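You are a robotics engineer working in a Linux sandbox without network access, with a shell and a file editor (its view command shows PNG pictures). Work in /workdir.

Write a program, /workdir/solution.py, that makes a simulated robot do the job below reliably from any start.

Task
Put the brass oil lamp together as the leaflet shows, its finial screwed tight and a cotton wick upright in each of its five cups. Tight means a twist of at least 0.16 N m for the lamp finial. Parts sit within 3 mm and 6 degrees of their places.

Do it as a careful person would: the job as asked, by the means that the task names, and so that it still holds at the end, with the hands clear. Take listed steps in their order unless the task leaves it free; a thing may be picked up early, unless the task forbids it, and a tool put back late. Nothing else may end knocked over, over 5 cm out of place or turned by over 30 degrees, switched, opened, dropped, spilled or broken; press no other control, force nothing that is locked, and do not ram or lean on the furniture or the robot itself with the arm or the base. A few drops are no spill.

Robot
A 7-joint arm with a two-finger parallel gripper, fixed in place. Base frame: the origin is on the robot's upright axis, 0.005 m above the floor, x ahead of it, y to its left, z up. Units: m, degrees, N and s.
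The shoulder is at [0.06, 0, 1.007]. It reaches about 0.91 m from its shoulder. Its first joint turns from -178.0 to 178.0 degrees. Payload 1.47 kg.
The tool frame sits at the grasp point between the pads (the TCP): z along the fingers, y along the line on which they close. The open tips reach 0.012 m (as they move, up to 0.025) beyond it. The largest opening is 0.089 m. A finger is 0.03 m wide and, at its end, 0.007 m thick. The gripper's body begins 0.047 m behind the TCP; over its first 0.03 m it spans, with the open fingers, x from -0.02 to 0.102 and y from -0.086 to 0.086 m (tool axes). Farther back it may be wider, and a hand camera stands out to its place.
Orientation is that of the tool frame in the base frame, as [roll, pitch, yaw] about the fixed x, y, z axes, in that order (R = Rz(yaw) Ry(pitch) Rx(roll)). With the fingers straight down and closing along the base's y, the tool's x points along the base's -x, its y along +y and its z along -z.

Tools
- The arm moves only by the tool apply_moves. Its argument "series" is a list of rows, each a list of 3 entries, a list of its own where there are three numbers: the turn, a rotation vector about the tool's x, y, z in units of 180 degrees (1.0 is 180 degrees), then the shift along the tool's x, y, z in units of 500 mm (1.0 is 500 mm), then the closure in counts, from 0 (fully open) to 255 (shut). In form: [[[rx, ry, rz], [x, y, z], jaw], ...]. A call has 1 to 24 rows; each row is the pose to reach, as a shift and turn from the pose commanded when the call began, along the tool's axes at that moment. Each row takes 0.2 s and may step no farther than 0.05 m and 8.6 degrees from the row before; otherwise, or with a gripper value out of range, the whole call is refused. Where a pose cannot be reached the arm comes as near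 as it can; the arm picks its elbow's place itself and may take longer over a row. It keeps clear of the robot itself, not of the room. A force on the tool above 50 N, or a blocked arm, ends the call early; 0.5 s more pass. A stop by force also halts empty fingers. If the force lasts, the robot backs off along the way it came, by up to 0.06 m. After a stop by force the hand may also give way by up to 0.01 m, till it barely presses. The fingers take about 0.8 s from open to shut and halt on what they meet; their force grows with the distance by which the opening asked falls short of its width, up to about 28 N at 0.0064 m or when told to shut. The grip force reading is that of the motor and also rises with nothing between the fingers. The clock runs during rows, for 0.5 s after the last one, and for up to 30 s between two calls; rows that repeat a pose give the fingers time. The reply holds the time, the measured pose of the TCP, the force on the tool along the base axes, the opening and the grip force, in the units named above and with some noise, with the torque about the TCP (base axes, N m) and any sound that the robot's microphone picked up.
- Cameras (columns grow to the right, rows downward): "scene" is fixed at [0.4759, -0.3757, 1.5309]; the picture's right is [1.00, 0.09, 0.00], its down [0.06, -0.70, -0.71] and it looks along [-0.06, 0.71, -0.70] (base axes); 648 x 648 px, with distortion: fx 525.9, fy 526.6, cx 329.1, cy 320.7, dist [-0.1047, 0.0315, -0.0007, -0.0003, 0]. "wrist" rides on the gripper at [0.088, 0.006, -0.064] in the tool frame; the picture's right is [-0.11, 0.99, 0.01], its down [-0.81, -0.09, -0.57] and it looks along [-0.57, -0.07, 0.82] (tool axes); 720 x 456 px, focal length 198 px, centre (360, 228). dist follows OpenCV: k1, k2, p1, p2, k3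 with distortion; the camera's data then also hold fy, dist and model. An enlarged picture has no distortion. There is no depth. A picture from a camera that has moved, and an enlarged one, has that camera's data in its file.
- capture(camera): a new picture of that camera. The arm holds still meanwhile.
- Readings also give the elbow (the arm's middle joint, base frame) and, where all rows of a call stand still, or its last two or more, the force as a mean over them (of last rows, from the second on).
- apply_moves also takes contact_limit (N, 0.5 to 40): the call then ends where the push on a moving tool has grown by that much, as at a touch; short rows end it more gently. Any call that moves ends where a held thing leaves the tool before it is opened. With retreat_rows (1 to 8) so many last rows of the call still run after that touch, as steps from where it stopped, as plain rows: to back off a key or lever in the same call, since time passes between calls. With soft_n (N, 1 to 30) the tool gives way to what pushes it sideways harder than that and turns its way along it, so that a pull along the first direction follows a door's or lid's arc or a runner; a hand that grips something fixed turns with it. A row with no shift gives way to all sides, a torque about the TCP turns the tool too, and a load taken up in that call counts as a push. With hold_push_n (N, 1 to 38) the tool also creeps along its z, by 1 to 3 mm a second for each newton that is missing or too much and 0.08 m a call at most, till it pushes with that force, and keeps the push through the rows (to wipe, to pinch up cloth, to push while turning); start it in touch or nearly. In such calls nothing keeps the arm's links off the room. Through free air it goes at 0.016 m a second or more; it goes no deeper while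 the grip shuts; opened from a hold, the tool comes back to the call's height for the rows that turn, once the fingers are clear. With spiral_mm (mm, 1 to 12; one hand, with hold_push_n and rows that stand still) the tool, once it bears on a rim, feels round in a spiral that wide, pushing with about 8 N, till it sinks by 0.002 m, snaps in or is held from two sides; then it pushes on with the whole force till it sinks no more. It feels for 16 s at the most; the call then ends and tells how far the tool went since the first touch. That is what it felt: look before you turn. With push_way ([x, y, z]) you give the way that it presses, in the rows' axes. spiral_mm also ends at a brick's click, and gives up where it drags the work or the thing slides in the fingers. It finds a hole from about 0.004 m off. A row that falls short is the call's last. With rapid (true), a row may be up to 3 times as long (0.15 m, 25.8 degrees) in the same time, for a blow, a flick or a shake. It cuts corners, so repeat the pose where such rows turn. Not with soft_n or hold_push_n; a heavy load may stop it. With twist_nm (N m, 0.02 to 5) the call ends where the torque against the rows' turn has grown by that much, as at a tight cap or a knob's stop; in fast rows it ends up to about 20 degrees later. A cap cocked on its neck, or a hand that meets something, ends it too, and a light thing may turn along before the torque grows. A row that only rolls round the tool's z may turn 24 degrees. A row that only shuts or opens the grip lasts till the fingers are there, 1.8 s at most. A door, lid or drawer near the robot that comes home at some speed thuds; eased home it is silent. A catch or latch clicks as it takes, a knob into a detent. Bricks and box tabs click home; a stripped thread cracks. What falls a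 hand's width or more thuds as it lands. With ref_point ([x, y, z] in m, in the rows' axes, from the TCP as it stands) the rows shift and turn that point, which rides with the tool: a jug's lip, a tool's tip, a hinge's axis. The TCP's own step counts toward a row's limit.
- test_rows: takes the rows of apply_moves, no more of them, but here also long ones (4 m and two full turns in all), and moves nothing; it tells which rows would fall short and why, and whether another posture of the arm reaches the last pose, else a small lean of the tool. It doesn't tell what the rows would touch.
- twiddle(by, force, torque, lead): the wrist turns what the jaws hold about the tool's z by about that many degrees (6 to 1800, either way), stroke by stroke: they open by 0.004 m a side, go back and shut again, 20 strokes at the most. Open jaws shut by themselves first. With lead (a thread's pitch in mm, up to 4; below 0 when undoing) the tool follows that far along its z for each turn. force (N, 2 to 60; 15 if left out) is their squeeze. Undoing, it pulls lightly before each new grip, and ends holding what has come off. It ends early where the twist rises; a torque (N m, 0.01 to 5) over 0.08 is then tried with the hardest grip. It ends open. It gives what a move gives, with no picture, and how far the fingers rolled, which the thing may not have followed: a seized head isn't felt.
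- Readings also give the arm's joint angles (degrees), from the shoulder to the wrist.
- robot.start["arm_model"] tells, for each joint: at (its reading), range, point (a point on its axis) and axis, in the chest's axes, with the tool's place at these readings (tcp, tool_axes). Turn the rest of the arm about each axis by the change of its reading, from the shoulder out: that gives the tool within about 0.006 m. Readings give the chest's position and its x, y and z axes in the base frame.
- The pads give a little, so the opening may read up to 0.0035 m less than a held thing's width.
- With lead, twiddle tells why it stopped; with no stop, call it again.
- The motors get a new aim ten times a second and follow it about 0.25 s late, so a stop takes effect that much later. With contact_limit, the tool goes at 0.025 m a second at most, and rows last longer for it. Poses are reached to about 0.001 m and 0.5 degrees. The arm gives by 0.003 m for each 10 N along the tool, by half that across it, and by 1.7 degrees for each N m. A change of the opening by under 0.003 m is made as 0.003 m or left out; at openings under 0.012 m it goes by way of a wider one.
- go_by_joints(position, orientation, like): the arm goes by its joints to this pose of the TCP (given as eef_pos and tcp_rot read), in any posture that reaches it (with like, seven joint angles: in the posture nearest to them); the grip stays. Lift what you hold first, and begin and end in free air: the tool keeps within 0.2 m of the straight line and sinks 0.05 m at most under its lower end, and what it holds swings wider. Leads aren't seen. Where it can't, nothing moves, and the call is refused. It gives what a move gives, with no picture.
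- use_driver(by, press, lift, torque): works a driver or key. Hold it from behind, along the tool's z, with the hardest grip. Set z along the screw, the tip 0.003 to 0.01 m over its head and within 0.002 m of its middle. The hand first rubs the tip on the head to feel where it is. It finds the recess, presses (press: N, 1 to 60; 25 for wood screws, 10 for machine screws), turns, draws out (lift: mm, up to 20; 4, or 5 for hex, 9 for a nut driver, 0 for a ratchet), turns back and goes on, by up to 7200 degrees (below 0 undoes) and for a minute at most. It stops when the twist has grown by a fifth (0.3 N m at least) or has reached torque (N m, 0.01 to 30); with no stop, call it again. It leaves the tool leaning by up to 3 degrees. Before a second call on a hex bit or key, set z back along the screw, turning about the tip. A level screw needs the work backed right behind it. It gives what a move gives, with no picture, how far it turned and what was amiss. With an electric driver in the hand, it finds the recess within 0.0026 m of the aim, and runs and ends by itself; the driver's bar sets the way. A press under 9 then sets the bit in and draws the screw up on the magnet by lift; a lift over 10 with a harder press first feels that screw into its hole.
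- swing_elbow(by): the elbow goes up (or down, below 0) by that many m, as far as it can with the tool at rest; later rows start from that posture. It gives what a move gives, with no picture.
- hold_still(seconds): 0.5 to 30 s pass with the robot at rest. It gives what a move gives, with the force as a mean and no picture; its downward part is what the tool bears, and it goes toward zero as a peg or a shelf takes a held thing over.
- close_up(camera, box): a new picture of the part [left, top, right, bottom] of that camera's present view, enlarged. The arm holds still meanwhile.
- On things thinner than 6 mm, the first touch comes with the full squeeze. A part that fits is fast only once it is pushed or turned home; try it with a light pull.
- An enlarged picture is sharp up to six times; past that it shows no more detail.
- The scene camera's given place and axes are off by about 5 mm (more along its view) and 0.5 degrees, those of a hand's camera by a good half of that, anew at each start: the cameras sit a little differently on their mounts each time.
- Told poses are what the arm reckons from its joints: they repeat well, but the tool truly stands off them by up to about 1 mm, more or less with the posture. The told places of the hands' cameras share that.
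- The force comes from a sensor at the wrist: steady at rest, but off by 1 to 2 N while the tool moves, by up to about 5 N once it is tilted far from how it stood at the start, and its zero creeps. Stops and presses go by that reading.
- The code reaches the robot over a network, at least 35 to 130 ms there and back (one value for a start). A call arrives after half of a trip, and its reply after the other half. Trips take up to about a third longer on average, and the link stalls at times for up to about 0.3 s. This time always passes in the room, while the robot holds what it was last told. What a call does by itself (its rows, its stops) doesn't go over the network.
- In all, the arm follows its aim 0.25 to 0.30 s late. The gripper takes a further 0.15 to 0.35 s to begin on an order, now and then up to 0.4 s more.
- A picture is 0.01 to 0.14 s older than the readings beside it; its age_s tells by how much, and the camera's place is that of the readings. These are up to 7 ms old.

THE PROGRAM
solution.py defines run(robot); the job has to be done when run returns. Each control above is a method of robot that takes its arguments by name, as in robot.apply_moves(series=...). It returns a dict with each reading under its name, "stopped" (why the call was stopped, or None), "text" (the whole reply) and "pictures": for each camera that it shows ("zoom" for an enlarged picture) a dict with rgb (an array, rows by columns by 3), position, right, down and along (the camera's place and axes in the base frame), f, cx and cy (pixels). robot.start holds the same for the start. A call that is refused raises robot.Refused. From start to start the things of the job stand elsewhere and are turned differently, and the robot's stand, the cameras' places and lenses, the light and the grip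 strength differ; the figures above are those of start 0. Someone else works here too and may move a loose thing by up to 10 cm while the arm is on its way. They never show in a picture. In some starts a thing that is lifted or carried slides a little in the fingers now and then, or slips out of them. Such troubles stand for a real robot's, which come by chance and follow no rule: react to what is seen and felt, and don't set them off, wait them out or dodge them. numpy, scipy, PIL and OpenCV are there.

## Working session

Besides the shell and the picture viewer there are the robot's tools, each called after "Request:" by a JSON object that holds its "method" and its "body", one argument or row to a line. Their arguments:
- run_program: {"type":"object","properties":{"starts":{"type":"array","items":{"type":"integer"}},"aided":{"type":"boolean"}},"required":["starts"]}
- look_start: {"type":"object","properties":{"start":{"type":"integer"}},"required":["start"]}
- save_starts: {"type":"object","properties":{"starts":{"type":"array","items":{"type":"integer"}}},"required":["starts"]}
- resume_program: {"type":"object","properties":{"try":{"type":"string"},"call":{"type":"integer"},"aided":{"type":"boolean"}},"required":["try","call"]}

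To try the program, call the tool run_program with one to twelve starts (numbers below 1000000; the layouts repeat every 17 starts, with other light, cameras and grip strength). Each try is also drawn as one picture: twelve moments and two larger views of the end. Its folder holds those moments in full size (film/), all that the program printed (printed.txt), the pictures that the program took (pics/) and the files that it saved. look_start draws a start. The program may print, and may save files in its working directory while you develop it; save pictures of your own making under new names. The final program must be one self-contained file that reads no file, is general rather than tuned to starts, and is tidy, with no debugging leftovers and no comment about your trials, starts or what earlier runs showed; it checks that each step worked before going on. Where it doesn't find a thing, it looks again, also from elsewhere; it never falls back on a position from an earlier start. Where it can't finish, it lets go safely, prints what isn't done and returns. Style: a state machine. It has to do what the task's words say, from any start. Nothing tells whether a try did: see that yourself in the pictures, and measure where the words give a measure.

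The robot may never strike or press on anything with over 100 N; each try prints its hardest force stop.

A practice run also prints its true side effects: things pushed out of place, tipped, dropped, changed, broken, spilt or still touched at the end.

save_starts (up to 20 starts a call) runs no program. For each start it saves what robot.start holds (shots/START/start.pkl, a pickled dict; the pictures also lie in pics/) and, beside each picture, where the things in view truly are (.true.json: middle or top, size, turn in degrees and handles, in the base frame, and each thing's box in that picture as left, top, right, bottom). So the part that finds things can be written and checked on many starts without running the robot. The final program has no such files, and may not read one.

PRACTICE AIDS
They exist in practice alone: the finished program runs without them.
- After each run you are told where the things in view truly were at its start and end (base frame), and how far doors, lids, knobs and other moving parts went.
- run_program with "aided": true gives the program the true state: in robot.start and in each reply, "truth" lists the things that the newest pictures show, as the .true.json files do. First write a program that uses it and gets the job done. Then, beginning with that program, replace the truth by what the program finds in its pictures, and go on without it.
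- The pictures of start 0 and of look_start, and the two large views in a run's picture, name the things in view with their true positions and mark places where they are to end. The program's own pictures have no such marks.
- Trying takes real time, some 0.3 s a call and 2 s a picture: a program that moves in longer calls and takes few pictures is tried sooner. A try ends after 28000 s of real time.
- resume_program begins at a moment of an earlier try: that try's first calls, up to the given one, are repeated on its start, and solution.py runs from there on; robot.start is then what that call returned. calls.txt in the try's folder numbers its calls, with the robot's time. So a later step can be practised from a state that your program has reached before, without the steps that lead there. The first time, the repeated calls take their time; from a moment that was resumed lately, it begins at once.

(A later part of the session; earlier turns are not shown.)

Request:
{"method": "run_program", "body": {
  "starts": [0,1,2,3,4,5,6,7,8,9,10,11],
  "aided": true
}}

```text
start 0: the program ran to its end; ended at 42 s after 74 calls; force stops 0; side effects: none; picture: runs/006_start0/film.png
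truly, at the start (base frame, m): lamp foot middle [0.335, 0.377, 0.858], turned 128.0 degrees; lamp bell middle [0.203, 0.754, 0.764], turned 105.0 degrees; wide lamp collar middle [0.038, 0.526, 0.754], turned 144.0 degrees; lamp vase middle [0.216, 0.605, 0.776], turned -37.0 degrees; narrow lamp collar middle [0.121, 0.606, 0.754], turned 122.0 degrees; lamp neck middle [0.089, 0.68, 0.762], turned 131.0 degrees; lamp oil dish middle [0.702, 0.242, 0.765], turned -22.0 degrees; cotton wick middle [0.459, 0.191, 0.762], turned 155.0 degrees; cotton wick middle [0.356, 0.177, 0.75], turned -58.0 degrees; cotton wick middle [0.599, 0.096, 0.762], turned 81.0 degrees; cotton wick middle [0.489, 0.029, 0.75], turned 115.0 degrees; cotton wick middle [0.494, 0.08, 0.762], turned 155.0 degrees; lamp finial middle [0.145, 0.439, 0.755], turned -76.0 degrees; lamp stem board middle [0.141, 0.59, 0.74], turned -57.0 degrees
truly, at the end (base frame, m): lamp foot middle [0.335, 0.377, 0.858], turned 128.0 degrees; lamp bell middle [0.203, 0.754, 0.764], turned 105.0 degrees; wide lamp collar middle [0.038, 0.526, 0.754], turned 144.0 degrees; lamp vase middle [0.216, 0.605, 0.776], turned -37.0 degrees; narrow lamp collar middle [0.121, 0.606, 0.754], turned 122.0 degrees; lamp neck middle [0.089, 0.68, 0.762], turned 131.0 degrees; lamp oil dish middle [0.702, 0.242, 0.765], turned -22.0 degrees; cotton wick middle [0.459, 0.191, 0.762], turned 155.0 degrees; cotton wick middle [0.356, 0.177, 0.75], turned -58.0 degrees; cotton wick middle [0.599, 0.096, 0.762], turned 81.0 degrees; cotton wick middle [0.489, 0.029, 0.75], turned 115.0 degrees; cotton wick middle [0.494, 0.08, 0.762], turned 155.0 degrees; lamp finial middle [0.145, 0.439, 0.755], turned -76.0 degrees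; lamp wick board middle [0.569, 0.173, 0.74], turned -43.0 degrees

start 1: the program ran to its end; ended at 38 s after 74 calls; force stops 0; side effects: none; picture: runs/006_start1/film.png
truly, at the start (base frame, m): lamp foot middle [0.346, 0.354, 0.853], turned 43.0 degrees; lamp bell middle [0.157, 0.659, 0.766], turned 75.0 degrees; wide lamp collar middle [0.107, 0.401, 0.756], turned -131.0 degrees; lamp vase middle [0.23, 0.555, 0.777], turned 11.0 degrees; narrow lamp collar middle [0.154, 0.543, 0.756], turned -178.0 degrees; lamp neck middle [0.171, 0.418, 0.764], turned -47.0 degrees; lamp oil dish middle [0.605, 0.265, 0.767], turned -10.0 degrees; cotton wick middle [0.494, 0.297, 0.763], turned 100.0 degrees; cotton wick middle [0.496, 0.09, 0.763], turned 82.0 degrees; cotton wick middle [0.563, 0.128, 0.763], turned 35.0 degrees; cotton wick middle [0.444, 0.153, 0.763], turned -91.0 degrees; cotton wick middle [0.547, 0.168, 0.763], turned -95.0 degrees; lamp finial middle [0.009, 0.585, 0.763], turned 126.0 degrees; lamp stem board middle [0.158, 0.575, 0.742], turned -46.0 degrees
truly, at the end (base frame, m): lamp foot middle [0.346, 0.354, 0.853], turned 43.0 degrees; lamp bell middle [0.157, 0.659, 0.766], turned 75.0 degrees; wide lamp collar middle [0.107, 0.401, 0.756], turned -131.0 degrees; lamp vase middle [0.23, 0.555, 0.777], turned 11.0 degrees; narrow lamp collar middle [0.154, 0.543, 0.756], turned -178.0 degrees; lamp neck middle [0.171, 0.418, 0.764], turned -47.0 degrees; lamp oil dish middle [0.605, 0.265, 0.767], turned -10.0 degrees; cotton wick middle [0.494, 0.297, 0.763], turned 100.0 degrees; cotton wick middle [0.496, 0.09, 0.763], turned 82.0 degrees; cotton wick middle [0.563, 0.128, 0.763], turned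 35.0 degrees; cotton wick middle [0.444, 0.153, 0.763], turned -91.0 degrees; cotton wick middle [0.547, 0.168, 0.763], turned -95.0 degrees; lamp finial middle [0.009, 0.585, 0.763], turned 126.0 degrees; lamp wick board middle [0.561, 0.204, 0.742], turned -38.0 degrees

start 2: the program ran to its end; ended at 41 s after 74 calls; force stops 0; side effects: none; picture: runs/006_start2/film.png
truly, at the start (base frame, m): lamp foot middle [0.492, 0.051, 0.847], turned -136.0 degrees; lamp bell middle [0.579, 0.328, 0.769], turned -169.0 degrees; wide lamp collar middle [0.305, 0.263, 0.761], turned -169.0 degrees; lamp vase middle [0.365, 0.221, 0.779], turned -171.0 degrees; narrow lamp collar middle [0.27, 0.347, 0.749], turned -174.0 degrees; lamp neck middle [0.524, 0.418, 0.768], turned -13.0 degrees; lamp oil dish middle [0.531, -0.175, 0.77], turned -4.0 degrees; cotton wick middle [0.359, -0.085, 0.755], turned -46.0 degrees; cotton wick middle [0.343, -0.229, 0.767], turned -44.0 degrees; cotton wick middle [0.444, -0.283, 0.767], turned 168.0 degrees; cotton wick middle [0.302, -0.107, 0.748], turned -166.0 degrees; cotton wick middle [0.517, -0.286, 0.767], turned 30.0 degrees; lamp finial middle [0.404, 0.398, 0.767], turned -133.0 degrees; lamp wick board middle [0.471, -0.223, 0.748], turned -81.0 degrees; oil lamp leaflet middle [0.751, 0.018, 0.869], turned -92.0 degrees
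truly, at the end (base frame, m): lamp foot middle [0.492, 0.051, 0.847], turned -136.0 degrees; lamp bell middle [0.579, 0.328, 0.769], turned -169.0 degrees; wide lamp collar middle [0.305, 0.263, 0.761], turned -169.0 degrees; lamp vase middle [0.365, 0.221, 0.779], turned -171.0 degrees; narrow lamp collar middle [0.27, 0.347, 0.749], turned -174.0 degrees; lamp neck middle [0.524, 0.418, 0.768], turned -13.0 degrees; lamp oil dish middle [0.531, -0.175, 0.77], turned -4.0 degrees; cotton wick middle [0.359, -0.085, 0.755], turned -46.0 degrees; cotton wick middle [0.343, -0.229, 0.767], turned -44.0 degrees; cotton wick middle [0.444, -0.283, 0.767], turned 168.0 degrees; cotton wick middle [0.302, -0.107, 0.748], turned -166.0 degrees; cotton wick middle [0.517, -0.286, 0.767], turned 30.0 degrees; lamp finial middle [0.404, 0.398, 0.767], turned -133.0 degrees; lamp wick board middle [0.471, -0.223, 0.748], turned -81.0 degrees

start 3: the program ran to its end; ended at 38 s after 82 calls; force stops 0; side effects: none; picture: runs/006_start3/film.png
truly, at the start (base frame, m): lamp foot middle [0.335, 0.369, 0.854], turned 31.0 degrees; lamp bell middle [0.173, 0.618, 0.776], turned 174.0 degrees; wide lamp collar middle [0.161, 0.466, 0.767], turned -127.0 degrees; lamp vase middle [0.333, 0.679, 0.765], turned 148.0 degrees; narrow lamp collar middle [0.192, 0.724, 0.767], turned -69.0 degrees; lamp neck middle [0.076, 0.611, 0.774], turned -77.0 degrees; lamp oil dish middle [0.567, 0.191, 0.777], turned -1.0 degrees; cotton wick middle [0.429, 0.272, 0.761], turned 44.0 degrees; cotton wick middle [0.418, 0.023, 0.774], turned -27.0 degrees; cotton wick middle [0.5, -0.007, 0.774], turned -42.0 degrees; cotton wick middle [0.315, 0.121,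 0.761], turned 19.0 degrees; cotton wick middle [0.425, 0.102, 0.774], turned -147.0 degrees; lamp finial middle [0.045, 0.478, 0.774], turned 150.0 degrees; lamp stem board middle [0.151, 0.545, 0.754], turned -54.0 degrees; oil lamp leaflet middle [0.518, 0.537, 0.88], turned -48.0 degrees
truly, at the end (base frame, m): lamp foot middle [0.335, 0.369, 0.854], turned 31.0 degrees; lamp bell middle [0.173, 0.618, 0.776], turned 174.0 degrees; wide lamp collar middle [0.161, 0.466, 0.767], turned -127.0 degrees; lamp vase middle [0.333, 0.679, 0.765], turned 148.0 degrees; narrow lamp collar middle [0.192, 0.724, 0.767], turned -69.0 degrees; lamp neck middle [0.076, 0.611, 0.774], turned -77.0 degrees; lamp oil dish middle [0.567, 0.191, 0.777], turned -1.0 degrees; cotton wick middle [0.429, 0.272, 0.761], turned 44.0 degrees; cotton wick middle [0.418, 0.023, 0.774], turned -27.0 degrees; cotton wick middle [0.5, -0.007, 0.774], turned -42.0 degrees; cotton wick middle [0.315, 0.121, 0.761], turned 19.0 degrees; cotton wick middle [0.425, 0.102, 0.774], turned -147.0 degrees; lamp finial middle [0.045, 0.478, 0.774], turned 150.0 degrees; lamp wick board middle [0.508, 0.14, 0.754], turned -56.0 degrees

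start 4: the program ran to its end; ended at 40 s after 76 calls; force stops 0; side effects: none; picture: runs/006_start4/film.png
truly, at the start (base frame, m): lamp foot middle [0.458, 0.007, 0.843], turned 64.0 degrees; lamp bell middle [0.495, 0.418, 0.764], turned 64.0 degrees; wide lamp collar middle [0.464, 0.262, 0.755], turned 121.0 degrees; lamp vase middle [0.401, 0.364, 0.774], turned 96.0 degrees; narrow lamp collar middle [0.617, 0.356, 0.755], turned 60.0 degrees; lamp neck middle [0.391, 0.423, 0.762], turned 35.0 degrees; lamp oil dish middle [0.475, -0.186, 0.765], turned 177.0 degrees; cotton wick middle [0.444, -0.11, 0.762], turned -39.0 degrees; cotton wick middle [0.247, -0.091, 0.743], turned 84.0 degrees; cotton wick middle [0.335, -0.277, 0.762], turned 17.0 degrees; cotton wick middle [0.284, -0.16, 0.762], turned 160.0 degrees; cotton wick middle [0.372, -0.255, 0.762], turned 151.0 degrees; lamp finial middle [0.309, 0.273, 0.762], turned -145.0 degrees; lamp stem board middle [0.469, 0.32, 0.742], turned -87.0 degrees; oil lamp leaflet middle [0.752, 0.045, 0.862], turned -86.0 degrees; lamp wick board middle [0.409, -0.219, 0.742], turned -96.0 degrees
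truly, at the end (base frame, m): lamp foot middle [0.458, 0.007, 0.843], turned 64.0 degrees; lamp bell middle [0.495, 0.418, 0.764], turned 64.0 degrees; wide lamp collar middle [0.464, 0.262, 0.755], turned 121.0 degrees; lamp vase middle [0.401, 0.364, 0.774], turned 96.0 degrees; narrow lamp collar middle [0.617, 0.356, 0.755], turned 60.0 degrees; lamp neck middle [0.391, 0.423, 0.762], turned 35.0 degrees; lamp oil dish middle [0.475, -0.186, 0.765], turned 177.0 degrees; cotton wick middle [0.444, -0.11, 0.762], turned -39.0 degrees; cotton wick middle [0.247, -0.091, 0.743], turned 84.0 degrees; cotton wick middle [0.335, -0.277, 0.762], turned 17.0 degrees; cotton wick middle [0.284, -0.16, 0.762], turned 160.0 degrees; cotton wick middle [0.372, -0.255, 0.762], turned 151.0 degrees; lamp finial middle [0.309, 0.273, 0.762], turned -145.0 degrees; lamp wick board middle [0.409, -0.219, 0.742], turned -96.0 degrees

start 5: the program ran to its end; ended at 37 s after 82 calls; force stops 0; side effects: none; picture: runs/006_start5/film.png
truly, at the start (base frame, m): lamp foot middle [0.298, 0.388, 0.858], turned -131.0 degrees; lamp bell middle [0.205, 0.685, 0.772], turned 83.0 degrees; wide lamp collar middle [0.02, 0.624, 0.762], turned 107.0 degrees; lamp vase middle [0.135, 0.769, 0.783], turned 100.0 degrees; narrow lamp collar middle [0.001, 0.562, 0.759], turned -151.0 degrees; lamp neck middle [0.17, 0.583, 0.77], turned 2.0 degrees; lamp oil dish middle [0.601, 0.277, 0.773], turned 8.0 degrees; cotton wick middle [0.458, 0.215, 0.77], turned 8.0 degrees; cotton wick middle [0.578, 0.055, 0.77], turned 31.0 degrees; cotton wick middle [0.615, 0.06, 0.77], turned 153.0 degrees; cotton wick middle [0.536, 0.194, 0.77], turned 161.0 degrees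; cotton wick middle [0.575, 0.147, 0.77], turned -166.0 degrees; lamp finial middle [0.376, 0.638, 0.754], turned 78.0 degrees; lamp stem board middle [0.167, 0.626, 0.749], turned -38.0 degrees
truly, at the end (base frame, m): lamp foot middle [0.298, 0.388, 0.858], turned -131.0 degrees; lamp bell middle [0.205, 0.685, 0.772], turned 83.0 degrees; wide lamp collar middle [0.02, 0.624, 0.762], turned 107.0 degrees; lamp vase middle [0.135, 0.769, 0.783], turned 100.0 degrees; narrow lamp collar middle [0.001, 0.562, 0.759], turned -151.0 degrees; lamp neck middle [0.17, 0.583, 0.77], turned 2.0 degrees; lamp oil dish middle [0.601, 0.277, 0.773], turned 8.0 degrees; cotton wick middle [0.458, 0.215, 0.77], turned 8.0 degrees; cotton wick middle [0.578, 0.055, 0.77], turned 31.0 degrees; cotton wick middle [0.615, 0.06, 0.77], turned 153.0 degrees; cotton wick middle [0.536, 0.194, 0.77], turned 161.0 degrees; cotton wick middle [0.575, 0.147, 0.77], turned -166.0 degrees; lamp finial middle [0.376, 0.638, 0.754], turned 78.0 degrees; lamp wick board middle [0.576, 0.212, 0.749], turned -32.0 degrees

start 6: the program ran to its end; ended at 42 s after 74 calls; force stops 0; side effects: none; picture: runs/006_start6/film.png
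truly, at the start (base frame, m): lamp foot middle [0.392, 0.37, 0.853], turned 55.0 degrees; lamp bell middle [0.21, 0.661, 0.765], turned 21.0 degrees; wide lamp collar middle [0.319, 0.496, 0.755], turned -96.0 degrees; lamp vase middle [0.161, 0.565, 0.775], turned -103.0 degrees; narrow lamp collar middle [0.235, 0.58, 0.755], turned -88.0 degrees; lamp neck middle [0.21, 0.443, 0.762], turned 2.0 degrees; lamp oil dish middle [0.708, 0.224, 0.766], turned -163.0 degrees; cotton wick middle [0.618, 0.367, 0.75], turned 67.0 degrees; cotton wick middle [0.529, 0.096, 0.762], turned 148.0 degrees; cotton wick middle [0.65, 0.049, 0.762], turned -12.0 degrees; cotton wick middle [0.442, 0.177, 0.75], turned 25.0 degrees; cotton wick middle [0.751, 0.109, 0.762], turned -115.0 degrees; lamp finial middle [0.074, 0.573, 0.746], turned -111.0 degrees; lamp wick board middle [0.657, 0.171, 0.741], turned -41.0 degrees
truly, at the end (base frame, m): lamp foot middle [0.392, 0.37, 0.853], turned 55.0 degrees; lamp bell middle [0.21, 0.661, 0.765], turned 21.0 degrees; wide lamp collar middle [0.319, 0.496, 0.755], turned -96.0 degrees; lamp vase middle [0.161, 0.565, 0.775], turned -103.0 degrees; narrow lamp collar middle [0.235, 0.58, 0.755], turned -88.0 degrees; lamp neck middle [0.21, 0.443, 0.762], turned 2.0 degrees; lamp oil dish middle [0.708, 0.224, 0.766], turned -163.0 degrees; cotton wick middle [0.618, 0.367, 0.75], turned 67.0 degrees; cotton wick middle [0.529, 0.096, 0.762], turned 148.0 degrees; cotton wick middle [0.65, 0.049, 0.762], turned -12.0 degrees; cotton wick middle [0.442, 0.177, 0.75], turned 25.0 degrees; cotton wick middle [0.751, 0.109, 0.762], turned -115.0 degrees; lamp finial middle [0.074, 0.573, 0.746], turned -111.0 degrees; lamp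 wick board middle [0.657, 0.171, 0.741], turned -41.0 degrees

start 7: the program ran to its end; ended at 46 s after 74 calls; force stops 0; side effects: none; picture: runs/006_start7/film.png
truly, at the start (base frame, m): lamp foot middle [0.505, 0.019, 0.85], turned -109.0 degrees; lamp bell middle [0.616, 0.176, 0.763], turned -7.0 degrees; wide lamp collar middle [0.329, 0.308, 0.759], turned 112.0 degrees; lamp vase middle [0.534, 0.291, 0.779], turned -162.0 degrees; narrow lamp collar middle [0.468, 0.291, 0.759], turned -135.0 degrees; lamp neck middle [0.402, 0.233, 0.767], turned -149.0 degrees; lamp oil dish middle [0.534, -0.25, 0.769], turned 120.0 degrees; cotton wick middle [0.588, -0.1, 0.754], turned -177.0 degrees; cotton wick middle [0.322, -0.322, 0.746], turned -77.0 degrees; cotton wick middle [0.558, -0.359, 0.766], turned 133.0 degrees; cotton wick middle [0.332, -0.216, 0.766], turned 98.0 degrees; cotton wick middle [0.488, -0.391, 0.766], turned 128.0 degrees; lamp finial middle [0.368, 0.402, 0.766], turned -103.0 degrees; lamp wick board middle [0.493, -0.293, 0.746], turned -78.0 degrees
truly, at the end (base frame, m): lamp foot middle [0.505, 0.019, 0.85], turned -109.0 degrees; lamp bell middle [0.616, 0.176, 0.763], turned -7.0 degrees; wide lamp collar middle [0.329, 0.308, 0.759], turned 112.0 degrees; lamp vase middle [0.534, 0.291, 0.779], turned -162.0 degrees; narrow lamp collar middle [0.468, 0.291, 0.759], turned -135.0 degrees; lamp neck middle [0.402, 0.233, 0.767], turned -149.0 degrees; lamp oil dish middle [0.534, -0.25, 0.769], turned 120.0 degrees; cotton wick middle [0.588, -0.1, 0.754], turned -177.0 degrees; cotton wick middle [0.322, -0.322, 0.746], turned -77.0 degrees; cotton wick middle [0.558, -0.359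, 0.766], turned 133.0 degrees; cotton wick middle [0.332, -0.216, 0.766], turned 98.0 degrees; cotton wick middle [0.488, -0.391, 0.766], turned 128.0 degrees; lamp finial middle [0.368, 0.402, 0.766], turned -103.0 degrees; lamp wick board middle [0.493, -0.293, 0.746], turned -78.0 degrees

start 8: the program ran to its end; ended at 39 s after 76 calls; force stops 0; side effects: none; picture: runs/006_start8/film.png
truly, at the start (base frame, m): lamp foot middle [0.351, 0.243, 0.846], turned 31.0 degrees; lamp bell middle [0.126, 0.325, 0.768], turned -50.0 degrees; wide lamp collar middle [0.171, 0.375, 0.759], turned 36.0 degrees; lamp vase middle [0.296, 0.52, 0.777], turned -141.0 degrees; narrow lamp collar middle [0.113, 0.559, 0.759], turned 108.0 degrees; lamp neck middle [0.219, 0.582, 0.766], turned 6.0 degrees; lamp oil dish middle [0.605, 0.223, 0.769], turned -85.0 degrees; cotton wick middle [0.512, 0.326, 0.753], turned 97.0 degrees; cotton wick middle [0.512, 0.005, 0.765], turned -85.0 degrees; cotton wick middle [0.595, 0.063, 0.765], turned -169.0 degrees; cotton wick middle [0.461, 0.019, 0.753], turned 128.0 degrees; cotton wick middle [0.504, 0.042, 0.765], turned -67.0 degrees; lamp finial middle [0.084, 0.501, 0.765], turned -19.0 degrees; lamp wick board middle [0.576, 0.133, 0.745], turned -39.0 degrees
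truly, at the end (base frame, m): lamp foot middle [0.351, 0.243, 0.846], turned 31.0 degrees; lamp bell middle [0.126, 0.325, 0.768], turned -50.0 degrees; wide lamp collar middle [0.171, 0.375, 0.759], turned 36.0 degrees; lamp vase middle [0.296, 0.52, 0.777], turned -141.0 degrees; narrow lamp collar middle [0.113, 0.559, 0.759], turned 108.0 degrees; lamp neck middle [0.219, 0.582, 0.766], turned 6.0 degrees; lamp oil dish middle [0.605, 0.223, 0.769], turned -85.0 degrees; cotton wick middle [0.512, 0.326, 0.753], turned 97.0 degrees; cotton wick middle [0.512, 0.005, 0.765], turned -85.0 degrees; cotton wick middle [0.595, 0.063, 0.765], turned -169.0 degrees; cotton wick middle [0.461, 0.019, 0.753], turned 128.0 degrees; cotton wick middle [0.504, 0.042, 0.765], turned -67.0 degrees; lamp finial middle [0.084, 0.501, 0.765], turned -19.0 degrees; lamp wick board middle [0.576, 0.133, 0.745], turned -39.0 degrees

start 9: the program ran to its end; ended at 38 s after 78 calls; force stops 0; side effects: none; picture: runs/006_start9/film.png
truly, at the start (base frame, m): lamp foot middle [0.339, 0.352, 0.862], turned 110.0 degrees; lamp bell middle [0.371, 0.624, 0.769], turned -141.0 degrees; wide lamp collar middle [0.252, 0.546, 0.759], turned -60.0 degrees; lamp vase middle [0.291, 0.602, 0.78], turned -161.0 degrees; narrow lamp collar middle [0.327, 0.719, 0.759], turned 31.0 degrees; lamp neck middle [0.111, 0.58, 0.767], turned 128.0 degrees; lamp oil dish middle [0.568, 0.215, 0.77], turned -168.0 degrees; cotton wick middle [0.505, 0.292, 0.755], turned 141.0 degrees; cotton wick middle [0.479, 0.149, 0.766], turned 30.0 degrees; cotton wick middle [0.561, 0.046, 0.766], turned -66.0 degrees; cotton wick middle [0.678, 0.242, 0.766], turned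 -102.0 degrees; cotton wick middle [0.582, 0.066, 0.766], turned -174.0 degrees; lamp finial middle [0.204, 0.687, 0.766], turned 65.0 degrees; lamp stem board middle [0.248, 0.587, 0.745], turned -61.0 degrees
truly, at the end (base frame, m): lamp foot middle [0.339, 0.352, 0.862], turned 110.0 degrees; lamp bell middle [0.371, 0.624, 0.769], turned -141.0 degrees; wide lamp collar middle [0.252, 0.546, 0.759], turned -60.0 degrees; lamp vase middle [0.291, 0.602, 0.78], turned -161.0 degrees; narrow lamp collar middle [0.327, 0.719, 0.759], turned 31.0 degrees; lamp neck middle [0.111, 0.58, 0.767], turned 128.0 degrees; lamp oil dish middle [0.568, 0.215, 0.77], turned -168.0 degrees; cotton wick middle [0.505, 0.292, 0.755], turned 141.0 degrees; cotton wick middle [0.479, 0.149, 0.766], turned 30.0 degrees; cotton wick middle [0.561, 0.046, 0.766], turned -66.0 degrees; cotton wick middle [0.678, 0.242, 0.766], turned -102.0 degrees; cotton wick middle [0.582, 0.066, 0.766], turned -174.0 degrees; lamp finial middle [0.204, 0.687, 0.766], turned 65.0 degrees; lamp wick board middle [0.561, 0.157, 0.745], turned -58.0 degrees

start 10: the program ran to its end; ended at 46 s after 82 calls; force stops 0; side effects: none; picture: runs/006_start10/film.png
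truly, at the start (base frame, m): lamp foot middle [0.411, 0.002, 0.863], turned 146.0 degrees; lamp bell middle [0.582, 0.341, 0.777], turned -126.0 degrees; wide lamp collar middle [0.357, 0.209, 0.767], turned -17.0 degrees; lamp vase middle [0.531, 0.257, 0.787], turned 87.0 degrees; narrow lamp collar middle [0.426, 0.196, 0.767], turned -164.0 degrees; lamp neck middle [0.456, 0.245, 0.775], turned 110.0 degrees; lamp oil dish middle [0.484, -0.249, 0.778], turned -81.0 degrees; cotton wick middle [0.356, -0.138, 0.774], turned 51.0 degrees; cotton wick middle [0.567, -0.154, 0.774], turned 99.0 degrees; cotton wick middle [0.5, -0.349, 0.774], turned -26.0 degrees; cotton wick middle [0.322, -0.293, 0.774], turned 118.0 degrees; cotton wick middle [0.348, -0.345, 0.774], turned 61.0 degrees; lamp finial middle [0.407, 0.392, 0.774], turned 38.0 degrees; lamp wick board middle [0.443, -0.263, 0.753], turned -94.0 degrees
truly, at the end (base frame, m): lamp foot middle [0.411, 0.002, 0.863], turned 146.0 degrees; lamp bell middle [0.582, 0.341, 0.777], turned -126.0 degrees; wide lamp collar middle [0.357, 0.209, 0.767], turned -17.0 degrees; lamp vase middle [0.531, 0.257, 0.787], turned 87.0 degrees; narrow lamp collar middle [0.426, 0.196, 0.767], turned -164.0 degrees; lamp neck middle [0.456, 0.245, 0.775], turned 110.0 degrees; lamp oil dish middle [0.484, -0.249, 0.778], turned -81.0 degrees; cotton wick middle [0.356, -0.138, 0.774], turned 51.0 degrees; cotton wick middle [0.567, -0.154, 0.774], turned 99.0 degrees; cotton wick middle [0.5, -0.349, 0.774], turned -26.0 degrees; cotton wick middle [0.322, -0.293, 0.774], turned 118.0 degrees; cotton wick middle [0.348, -0.345, 0.774], turned 61.0 degrees; lamp finial middle [0.407, 0.392, 0.774], turned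 38.0 degrees; lamp wick board middle [0.443, -0.263, 0.753], turned -94.0 degrees

start 11: the program ran to its end; ended at 41 s after 74 calls; force stops 0; side effects: none; picture: runs/006_start11/film.png
truly, at the start (base frame, m): lamp foot middle [0.425, -0.127, 0.844], turned -117.0 degrees; lamp bell middle [0.43, 0.259, 0.765], turned 120.0 degrees; wide lamp collar middle [0.278, 0.174, 0.75], turned 76.0 degrees; lamp vase middle [0.51, 0.195, 0.775], turned -173.0 degrees; narrow lamp collar middle [0.558, 0.074, 0.756], turned 108.0 degrees; lamp neck middle [0.354, 0.187, 0.763], turned 143.0 degrees; lamp oil dish middle [0.506, -0.474, 0.766], turned 178.0 degrees; cotton wick middle [0.398, -0.279, 0.762], turned -105.0 degrees; cotton wick middle [0.554, -0.314, 0.762], turned -87.0 degrees; cotton wick middle [0.394, -0.387, 0.762], turned 173.0 degrees; cotton wick middle [0.261, -0.353, 0.762], turned -143.0 degrees; cotton wick middle [0.312, -0.456, 0.762], turned 8.0 degrees; lamp finial middle [0.338, 0.121, 0.762], turned 111.0 degrees; oil lamp leaflet middle [0.716, -0.121, 0.861], turned -107.0 degrees; lamp wick board middle [0.406, -0.376, 0.742], turned -107.0 degrees; lamp stem board middle [0.449, 0.154, 0.742], turned -92.0 degrees
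truly, at the end (base frame, m): lamp foot middle [0.425, -0.127, 0.844], turned -117.0 degrees; lamp bell middle [0.43, 0.259, 0.765], turned 120.0 degrees; wide lamp collar middle [0.278, 0.174, 0.75], turned 76.0 degrees; lamp vase middle [0.51, 0.195, 0.775], turned -173.0 degrees; narrow lamp collar middle [0.558, 0.074, 0.756], turned 108.0 degrees; lamp neck middle [0.354, 0.187, 0.763], turned 143.0 degrees; lamp oil dish middle [0.506, -0.474, 0.766], turned 178.0 degrees; cotton wick middle [0.398, -0.279, 0.762], turned -105.0 degrees; cotton wick middle [0.554, -0.314, 0.762], turned -87.0 degrees; cotton wick middle [0.394, -0.387, 0.762], turned 173.0 degrees; cotton wick middle [0.261, -0.353, 0.762], turned -143.0 degrees; cotton wick middle [0.312, -0.456, 0.762], turned 8.0 degrees; lamp finial middle [0.338, 0.121, 0.762], turned 111.0 degrees; lamp wick board middle [0.406, -0.376, 0.742], turned -107.0 degrees
```

Request:
{"method": "run_program", "body": {
  "starts": [12,13,14,15,16,17],
  "aided": true
}}

```text
start 12: the program ran to its end; ended at 39 s after 74 calls; force stops 0; side effects: none; picture: runs/007_start12/film.png
truly, at the start (base frame, m): lamp foot middle [0.331, 0.276, 0.864], turned -19.0 degrees; lamp bell middle [0.246, 0.604, 0.775], turned 156.0 degrees; wide lamp collar middle [0.171, 0.585, 0.765], turned -130.0 degrees; lamp vase middle [0.354, 0.48, 0.786], turned 151.0 degrees; narrow lamp collar middle [0.07, 0.551, 0.765], turned -114.0 degrees; lamp neck middle [0.079, 0.412, 0.773], turned -151.0 degrees; lamp oil dish middle [0.588, 0.151, 0.776], turned -37.0 degrees; cotton wick middle [0.511, 0.231, 0.772], turned -146.0 degrees; cotton wick middle [0.496, -0.075, 0.772], turned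 -110.0 degrees; cotton wick middle [0.504, 0.049, 0.772], turned 150.0 degrees; cotton wick middle [0.402, 0.061, 0.772], turned -131.0 degrees; cotton wick middle [0.519, 0.008, 0.772], turned -98.0 degrees; lamp finial middle [0.063, 0.516, 0.772], turned 34.0 degrees; lamp stem board middle [0.195, 0.497, 0.752], turned -61.0 degrees; oil lamp leaflet middle [0.59, 0.521, 0.875], turned -33.0 degrees; lamp wick board middle [0.543, 0.099, 0.752], turned -45.0 degrees
truly, at the end (base frame, m): lamp foot middle [0.331, 0.276, 0.864], turned -19.0 degrees; lamp bell middle [0.246, 0.604, 0.775], turned 156.0 degrees; wide lamp collar middle [0.171, 0.585, 0.765], turned -130.0 degrees; lamp vase middle [0.354, 0.48, 0.786], turned 151.0 degrees; narrow lamp collar middle [0.07, 0.551, 0.765], turned -114.0 degrees; lamp neck middle [0.079, 0.412, 0.773], turned -151.0 degrees; lamp oil dish middle [0.588, 0.151, 0.776], turned -37.0 degrees; cotton wick middle [0.511, 0.231, 0.772], turned -146.0 degrees; cotton wick middle [0.496, -0.075, 0.772], turned -110.0 degrees; cotton wick middle [0.504, 0.049, 0.772], turned 150.0 degrees; cotton wick middle [0.402, 0.061, 0.772], turned -131.0 degrees; cotton wick middle [0.519, 0.008, 0.772], turned -98.0 degrees; lamp finial middle [0.063, 0.516, 0.772], turned 34.0 degrees; lamp wick board middle [0.543, 0.099, 0.752], turned -45.0 degrees

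start 13: the program ran to its end; ended at 37 s after 77 calls; force stops 0; side effects: none; picture: runs/007_start13/film.png
truly, at the start (base frame, m): lamp foot middle [0.431, 0.458, 0.863], turned -85.0 degrees; lamp bell middle [0.097, 0.531, 0.771], turned -140.0 degrees; wide lamp collar middle [0.167, 0.592, 0.766], turned -31.0 degrees; lamp vase middle [0.218, 0.484, 0.787], turned 23.0 degrees; narrow lamp collar middle [0.322, 0.647, 0.766], turned -160.0 degrees; lamp neck middle [0.312, 0.757, 0.774], turned 122.0 degrees; lamp oil dish middle [0.66, 0.298, 0.777], turned -6.0 degrees; cotton wick middle [0.484, 0.252, 0.761], turned -165.0 degrees; cotton wick middle [0.582, 0.212, 0.773], turned -139.0 degrees; cotton wick middle [0.62, 0.116, 0.773], turned 23.0 degrees; cotton wick middle [0.456, 0.172, 0.773], turned 179.0 degrees; cotton wick middle [0.692, 0.164, 0.773], turned 77.0 degrees; lamp finial middle [0.25, 0.765, 0.773], turned 50.0 degrees; lamp wick board middle [0.626, 0.183, 0.752], turned -50.0 degrees; oil lamp leaflet middle [0.662, 0.626, 0.871], turned -58.0 degrees
truly, at the end (base frame, m): lamp foot middle [0.431, 0.458, 0.863], turned -85.0 degrees; lamp bell middle [0.097, 0.531, 0.771], turned -140.0 degrees; wide lamp collar middle [0.167, 0.592, 0.766], turned -31.0 degrees; lamp vase middle [0.218, 0.484, 0.787], turned 23.0 degrees; narrow lamp collar middle [0.322, 0.647, 0.766], turned -160.0 degrees; lamp neck middle [0.312, 0.757, 0.774], turned 122.0 degrees; lamp oil dish middle [0.66, 0.298, 0.777], turned -6.0 degrees; cotton wick middle [0.484, 0.252, 0.761], turned -165.0 degrees; cotton wick middle [0.582, 0.212, 0.773], turned -139.0 degrees; cotton wick middle [0.62, 0.116, 0.773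], turned 23.0 degrees; cotton wick middle [0.456, 0.172, 0.773], turned 179.0 degrees; cotton wick middle [0.692, 0.164, 0.773], turned 77.0 degrees; lamp finial middle [0.25, 0.765, 0.773], turned 50.0 degrees; lamp wick board middle [0.626, 0.183, 0.752], turned -50.0 degrees

start 14: the program ran to its end; ended at 39 s after 78 calls; force stops 0; side effects: none; picture: runs/007_start14/film.png
truly, at the start (base frame, m): lamp foot middle [0.414, -0.064, 0.851], turned 80.0 degrees; lamp bell middle [0.562, 0.333, 0.762], turned 108.0 degrees; wide lamp collar middle [0.322, 0.176, 0.745], turned 163.0 degrees; lamp vase middle [0.512, 0.198, 0.773], turned -162.0 degrees; narrow lamp collar middle [0.465, 0.322, 0.752], turned -165.0 degrees; lamp neck middle [0.397, 0.242, 0.76], turned -97.0 degrees; lamp oil dish middle [0.475, -0.348, 0.763], turned 117.0 degrees; cotton wick middle [0.526, -0.193, 0.748], turned -164.0 degrees; cotton wick middle [0.302, -0.246, 0.76], turned -28.0 degrees; cotton wick middle [0.406, -0.46, 0.76], turned 49.0 degrees; cotton wick middle [0.305, -0.355, 0.76], turned -52.0 degrees; cotton wick middle [0.33, -0.457, 0.76], turned -125.0 degrees; lamp finial middle [0.661, 0.285, 0.745], turned 48.0 degrees; lamp wick board middle [0.428, -0.365, 0.739], turned -90.0 degrees
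truly, at the end (base frame, m): lamp foot middle [0.414, -0.064, 0.851], turned 80.0 degrees; lamp bell middle [0.562, 0.333, 0.762], turned 108.0 degrees; wide lamp collar middle [0.322, 0.176, 0.745], turned 163.0 degrees; lamp vase middle [0.512, 0.198, 0.773], turned -162.0 degrees; narrow lamp collar middle [0.465, 0.322, 0.752], turned -165.0 degrees; lamp neck middle [0.397, 0.242, 0.76], turned -97.0 degrees; lamp oil dish middle [0.475, -0.348, 0.763], turned 117.0 degrees; cotton wick middle [0.526, -0.193, 0.748], turned -164.0 degrees; cotton wick middle [0.302, -0.246, 0.76], turned -28.0 degrees; cotton wick middle [0.406, -0.46, 0.76], turned 49.0 degrees; cotton wick middle [0.305, -0.355, 0.76], turned -52.0 degrees; cotton wick middle [0.33, -0.457, 0.76], turned -125.0 degrees; lamp finial middle [0.661, 0.285, 0.745], turned 48.0 degrees; lamp wick board middle [0.428, -0.365, 0.739], turned -90.0 degrees

start 15: the program ran to its end; ended at 42 s after 74 calls; force stops 0; side effects: none; picture: runs/007_start15/film.png
truly, at the start (base frame, m): lamp foot middle [0.425, 0.041, 0.843], turned 113.0 degrees; lamp bell middle [0.446, 0.256, 0.762], turned -5.0 degrees; wide lamp collar middle [0.269, 0.238, 0.745], turned -36.0 degrees; lamp vase middle [0.548, 0.268, 0.772], turned 108.0 degrees; narrow lamp collar middle [0.427, 0.425, 0.753], turned 132.0 degrees; lamp neck middle [0.424, 0.336, 0.76], turned 6.0 degrees; lamp oil dish middle [0.592, -0.187, 0.763], turned -15.0 degrees; cotton wick middle [0.459, -0.098, 0.76], turned 110.0 degrees; cotton wick middle [0.279, -0.116, 0.748], turned -124.0 degrees; cotton wick middle [0.375, -0.266, 0.76], turned -43.0 degrees; cotton wick middle [0.329, -0.154, 0.76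], turned 109.0 degrees; cotton wick middle [0.504, -0.274, 0.76], turned 13.0 degrees; lamp finial middle [0.261, 0.379, 0.751], turned 138.0 degrees; lamp wick board middle [0.456, -0.202, 0.74], turned -86.0 degrees
truly, at the end (base frame, m): lamp foot middle [0.425, 0.041, 0.843], turned 113.0 degrees; lamp bell middle [0.446, 0.256, 0.762], turned -5.0 degrees; wide lamp collar middle [0.269, 0.238, 0.745], turned -36.0 degrees; lamp vase middle [0.548, 0.268, 0.772], turned 108.0 degrees; narrow lamp collar middle [0.427, 0.425, 0.753], turned 132.0 degrees; lamp neck middle [0.424, 0.336, 0.76], turned 6.0 degrees; lamp oil dish middle [0.592, -0.187, 0.763], turned -15.0 degrees; cotton wick middle [0.459, -0.098, 0.76], turned 110.0 degrees; cotton wick middle [0.279, -0.116, 0.748], turned -124.0 degrees; cotton wick middle [0.375, -0.266, 0.76], turned -43.0 degrees; cotton wick middle [0.329, -0.154, 0.76], turned 109.0 degrees; cotton wick middle [0.504, -0.274, 0.76], turned 13.0 degrees; lamp finial middle [0.261, 0.379, 0.751], turned 138.0 degrees; lamp wick board middle [0.456, -0.202, 0.74], turned -86.0 degrees

start 16: the program ran to its end; ended at 39 s after 77 calls; force stops 0; side effects: none; picture: runs/007_start16/film.png
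truly, at the start (base frame, m): lamp foot middle [0.42, 0.361, 0.837], turned -92.0 degrees; lamp bell middle [0.229, 0.629, 0.759], turned -85.0 degrees; wide lamp collar middle [0.263, 0.732, 0.75], turned 42.0 degrees; lamp vase middle [0.074, 0.505, 0.768], turned 170.0 degrees; narrow lamp collar middle [0.095, 0.59, 0.75], turned 50.0 degrees; lamp neck middle [0.165, 0.433, 0.757], turned 156.0 degrees; lamp oil dish middle [0.672, 0.279, 0.76], turned 137.0 degrees; cotton wick middle [0.53, 0.264, 0.756], turned 118.0 degrees; cotton wick middle [0.613, 0.038, 0.756], turned -133.0 degrees; cotton wick middle [0.662, 0.085, 0.756], turned 39.0 degrees; cotton wick middle [0.487, 0.207, 0.756], turned 119.0 degrees; cotton wick middle [0.748, 0.196, 0.756], turned -55.0 degrees; lamp finial middle [0.251, 0.423, 0.749], turned -44.0 degrees; lamp stem board middle [0.215, 0.57, 0.737], turned -45.0 degrees
truly, at the end (base frame, m): lamp foot middle [0.42, 0.361, 0.837], turned -92.0 degrees; lamp bell middle [0.229, 0.629, 0.759], turned -85.0 degrees; wide lamp collar middle [0.263, 0.732, 0.75], turned 42.0 degrees; narrow lamp collar middle [0.095, 0.59, 0.75], turned 50.0 degrees; lamp neck middle [0.165, 0.433, 0.757], turned 156.0 degrees; lamp oil dish middle [0.672, 0.279, 0.76], turned 137.0 degrees; cotton wick middle [0.53, 0.264, 0.756], turned 118.0 degrees; cotton wick middle [0.613, 0.038, 0.756], turned -133.0 degrees; cotton wick middle [0.662, 0.085, 0.756], turned 39.0 degrees; cotton wick middle [0.487, 0.207, 0.756], turned 119.0 degrees; cotton wick middle [0.748, 0.196, 0.756], turned -55.0 degrees; lamp finial middle [0.251, 0.423, 0.749], turned -44.0 degrees; lamp wick board middle [0.653, 0.218, 0.737], turned -45.0 degrees

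start 17: the program ran to its end; ended at 43 s after 81 calls; force stops 0; side effects: none; picture: runs/007_start17/film.png
truly, at the start (base frame, m): lamp foot middle [0.334, 0.377, 0.858], turned 128.0 degrees; lamp bell middle [0.202, 0.754, 0.764], turned 105.0 degrees; wide lamp collar middle [0.038, 0.526, 0.754], turned 144.0 degrees; lamp vase middle [0.215, 0.605, 0.776], turned -37.0 degrees; narrow lamp collar middle [0.121, 0.606, 0.754], turned 122.0 degrees; lamp neck middle [0.088, 0.68, 0.762], turned 131.0 degrees; lamp oil dish middle [0.701, 0.243, 0.765], turned -22.0 degrees; cotton wick middle [0.459, 0.191, 0.762], turned 155.0 degrees; cotton wick middle [0.356, 0.177, 0.75], turned -58.0 degrees; cotton wick middle [0.599, 0.097, 0.762], turned 81.0 degrees; cotton wick middle [0.489, 0.029, 0.75], turned 115.0 degrees; cotton wick middle [0.494, 0.08, 0.762], turned 155.0 degrees; lamp finial middle [0.145, 0.439, 0.755], turned -76.0 degrees; lamp wick board middle [0.569, 0.173, 0.74], turned -43.0 degrees
truly, at the end (base frame, m): lamp foot middle [0.334, 0.377, 0.858], turned 128.0 degrees; lamp bell middle [0.202, 0.754, 0.764], turned 105.0 degrees; wide lamp collar middle [0.038, 0.526, 0.754], turned 144.0 degrees; lamp vase middle [0.215, 0.605, 0.776], turned -37.0 degrees; narrow lamp collar middle [0.121, 0.606, 0.754], turned 122.0 degrees; lamp neck middle [0.088, 0.68, 0.762], turned 131.0 degrees; lamp oil dish middle [0.701, 0.243, 0.765], turned -22.0 degrees; cotton wick middle [0.459, 0.191, 0.762], turned 155.0 degrees; cotton wick middle [0.356, 0.177, 0.75], turned -58.0 degrees; cotton wick middle [0.599, 0.097, 0.762], turned 81.0 degrees; cotton wick middle [0.489, 0.029, 0.75], turned 115.0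 degrees; cotton wick middle [0.494, 0.08, 0.762], turned 155.0 degrees; lamp finial middle [0.145, 0.439, 0.755], turned -76.0 degrees; lamp wick board middle [0.569, 0.173, 0.74], turned -43.0 degrees
```

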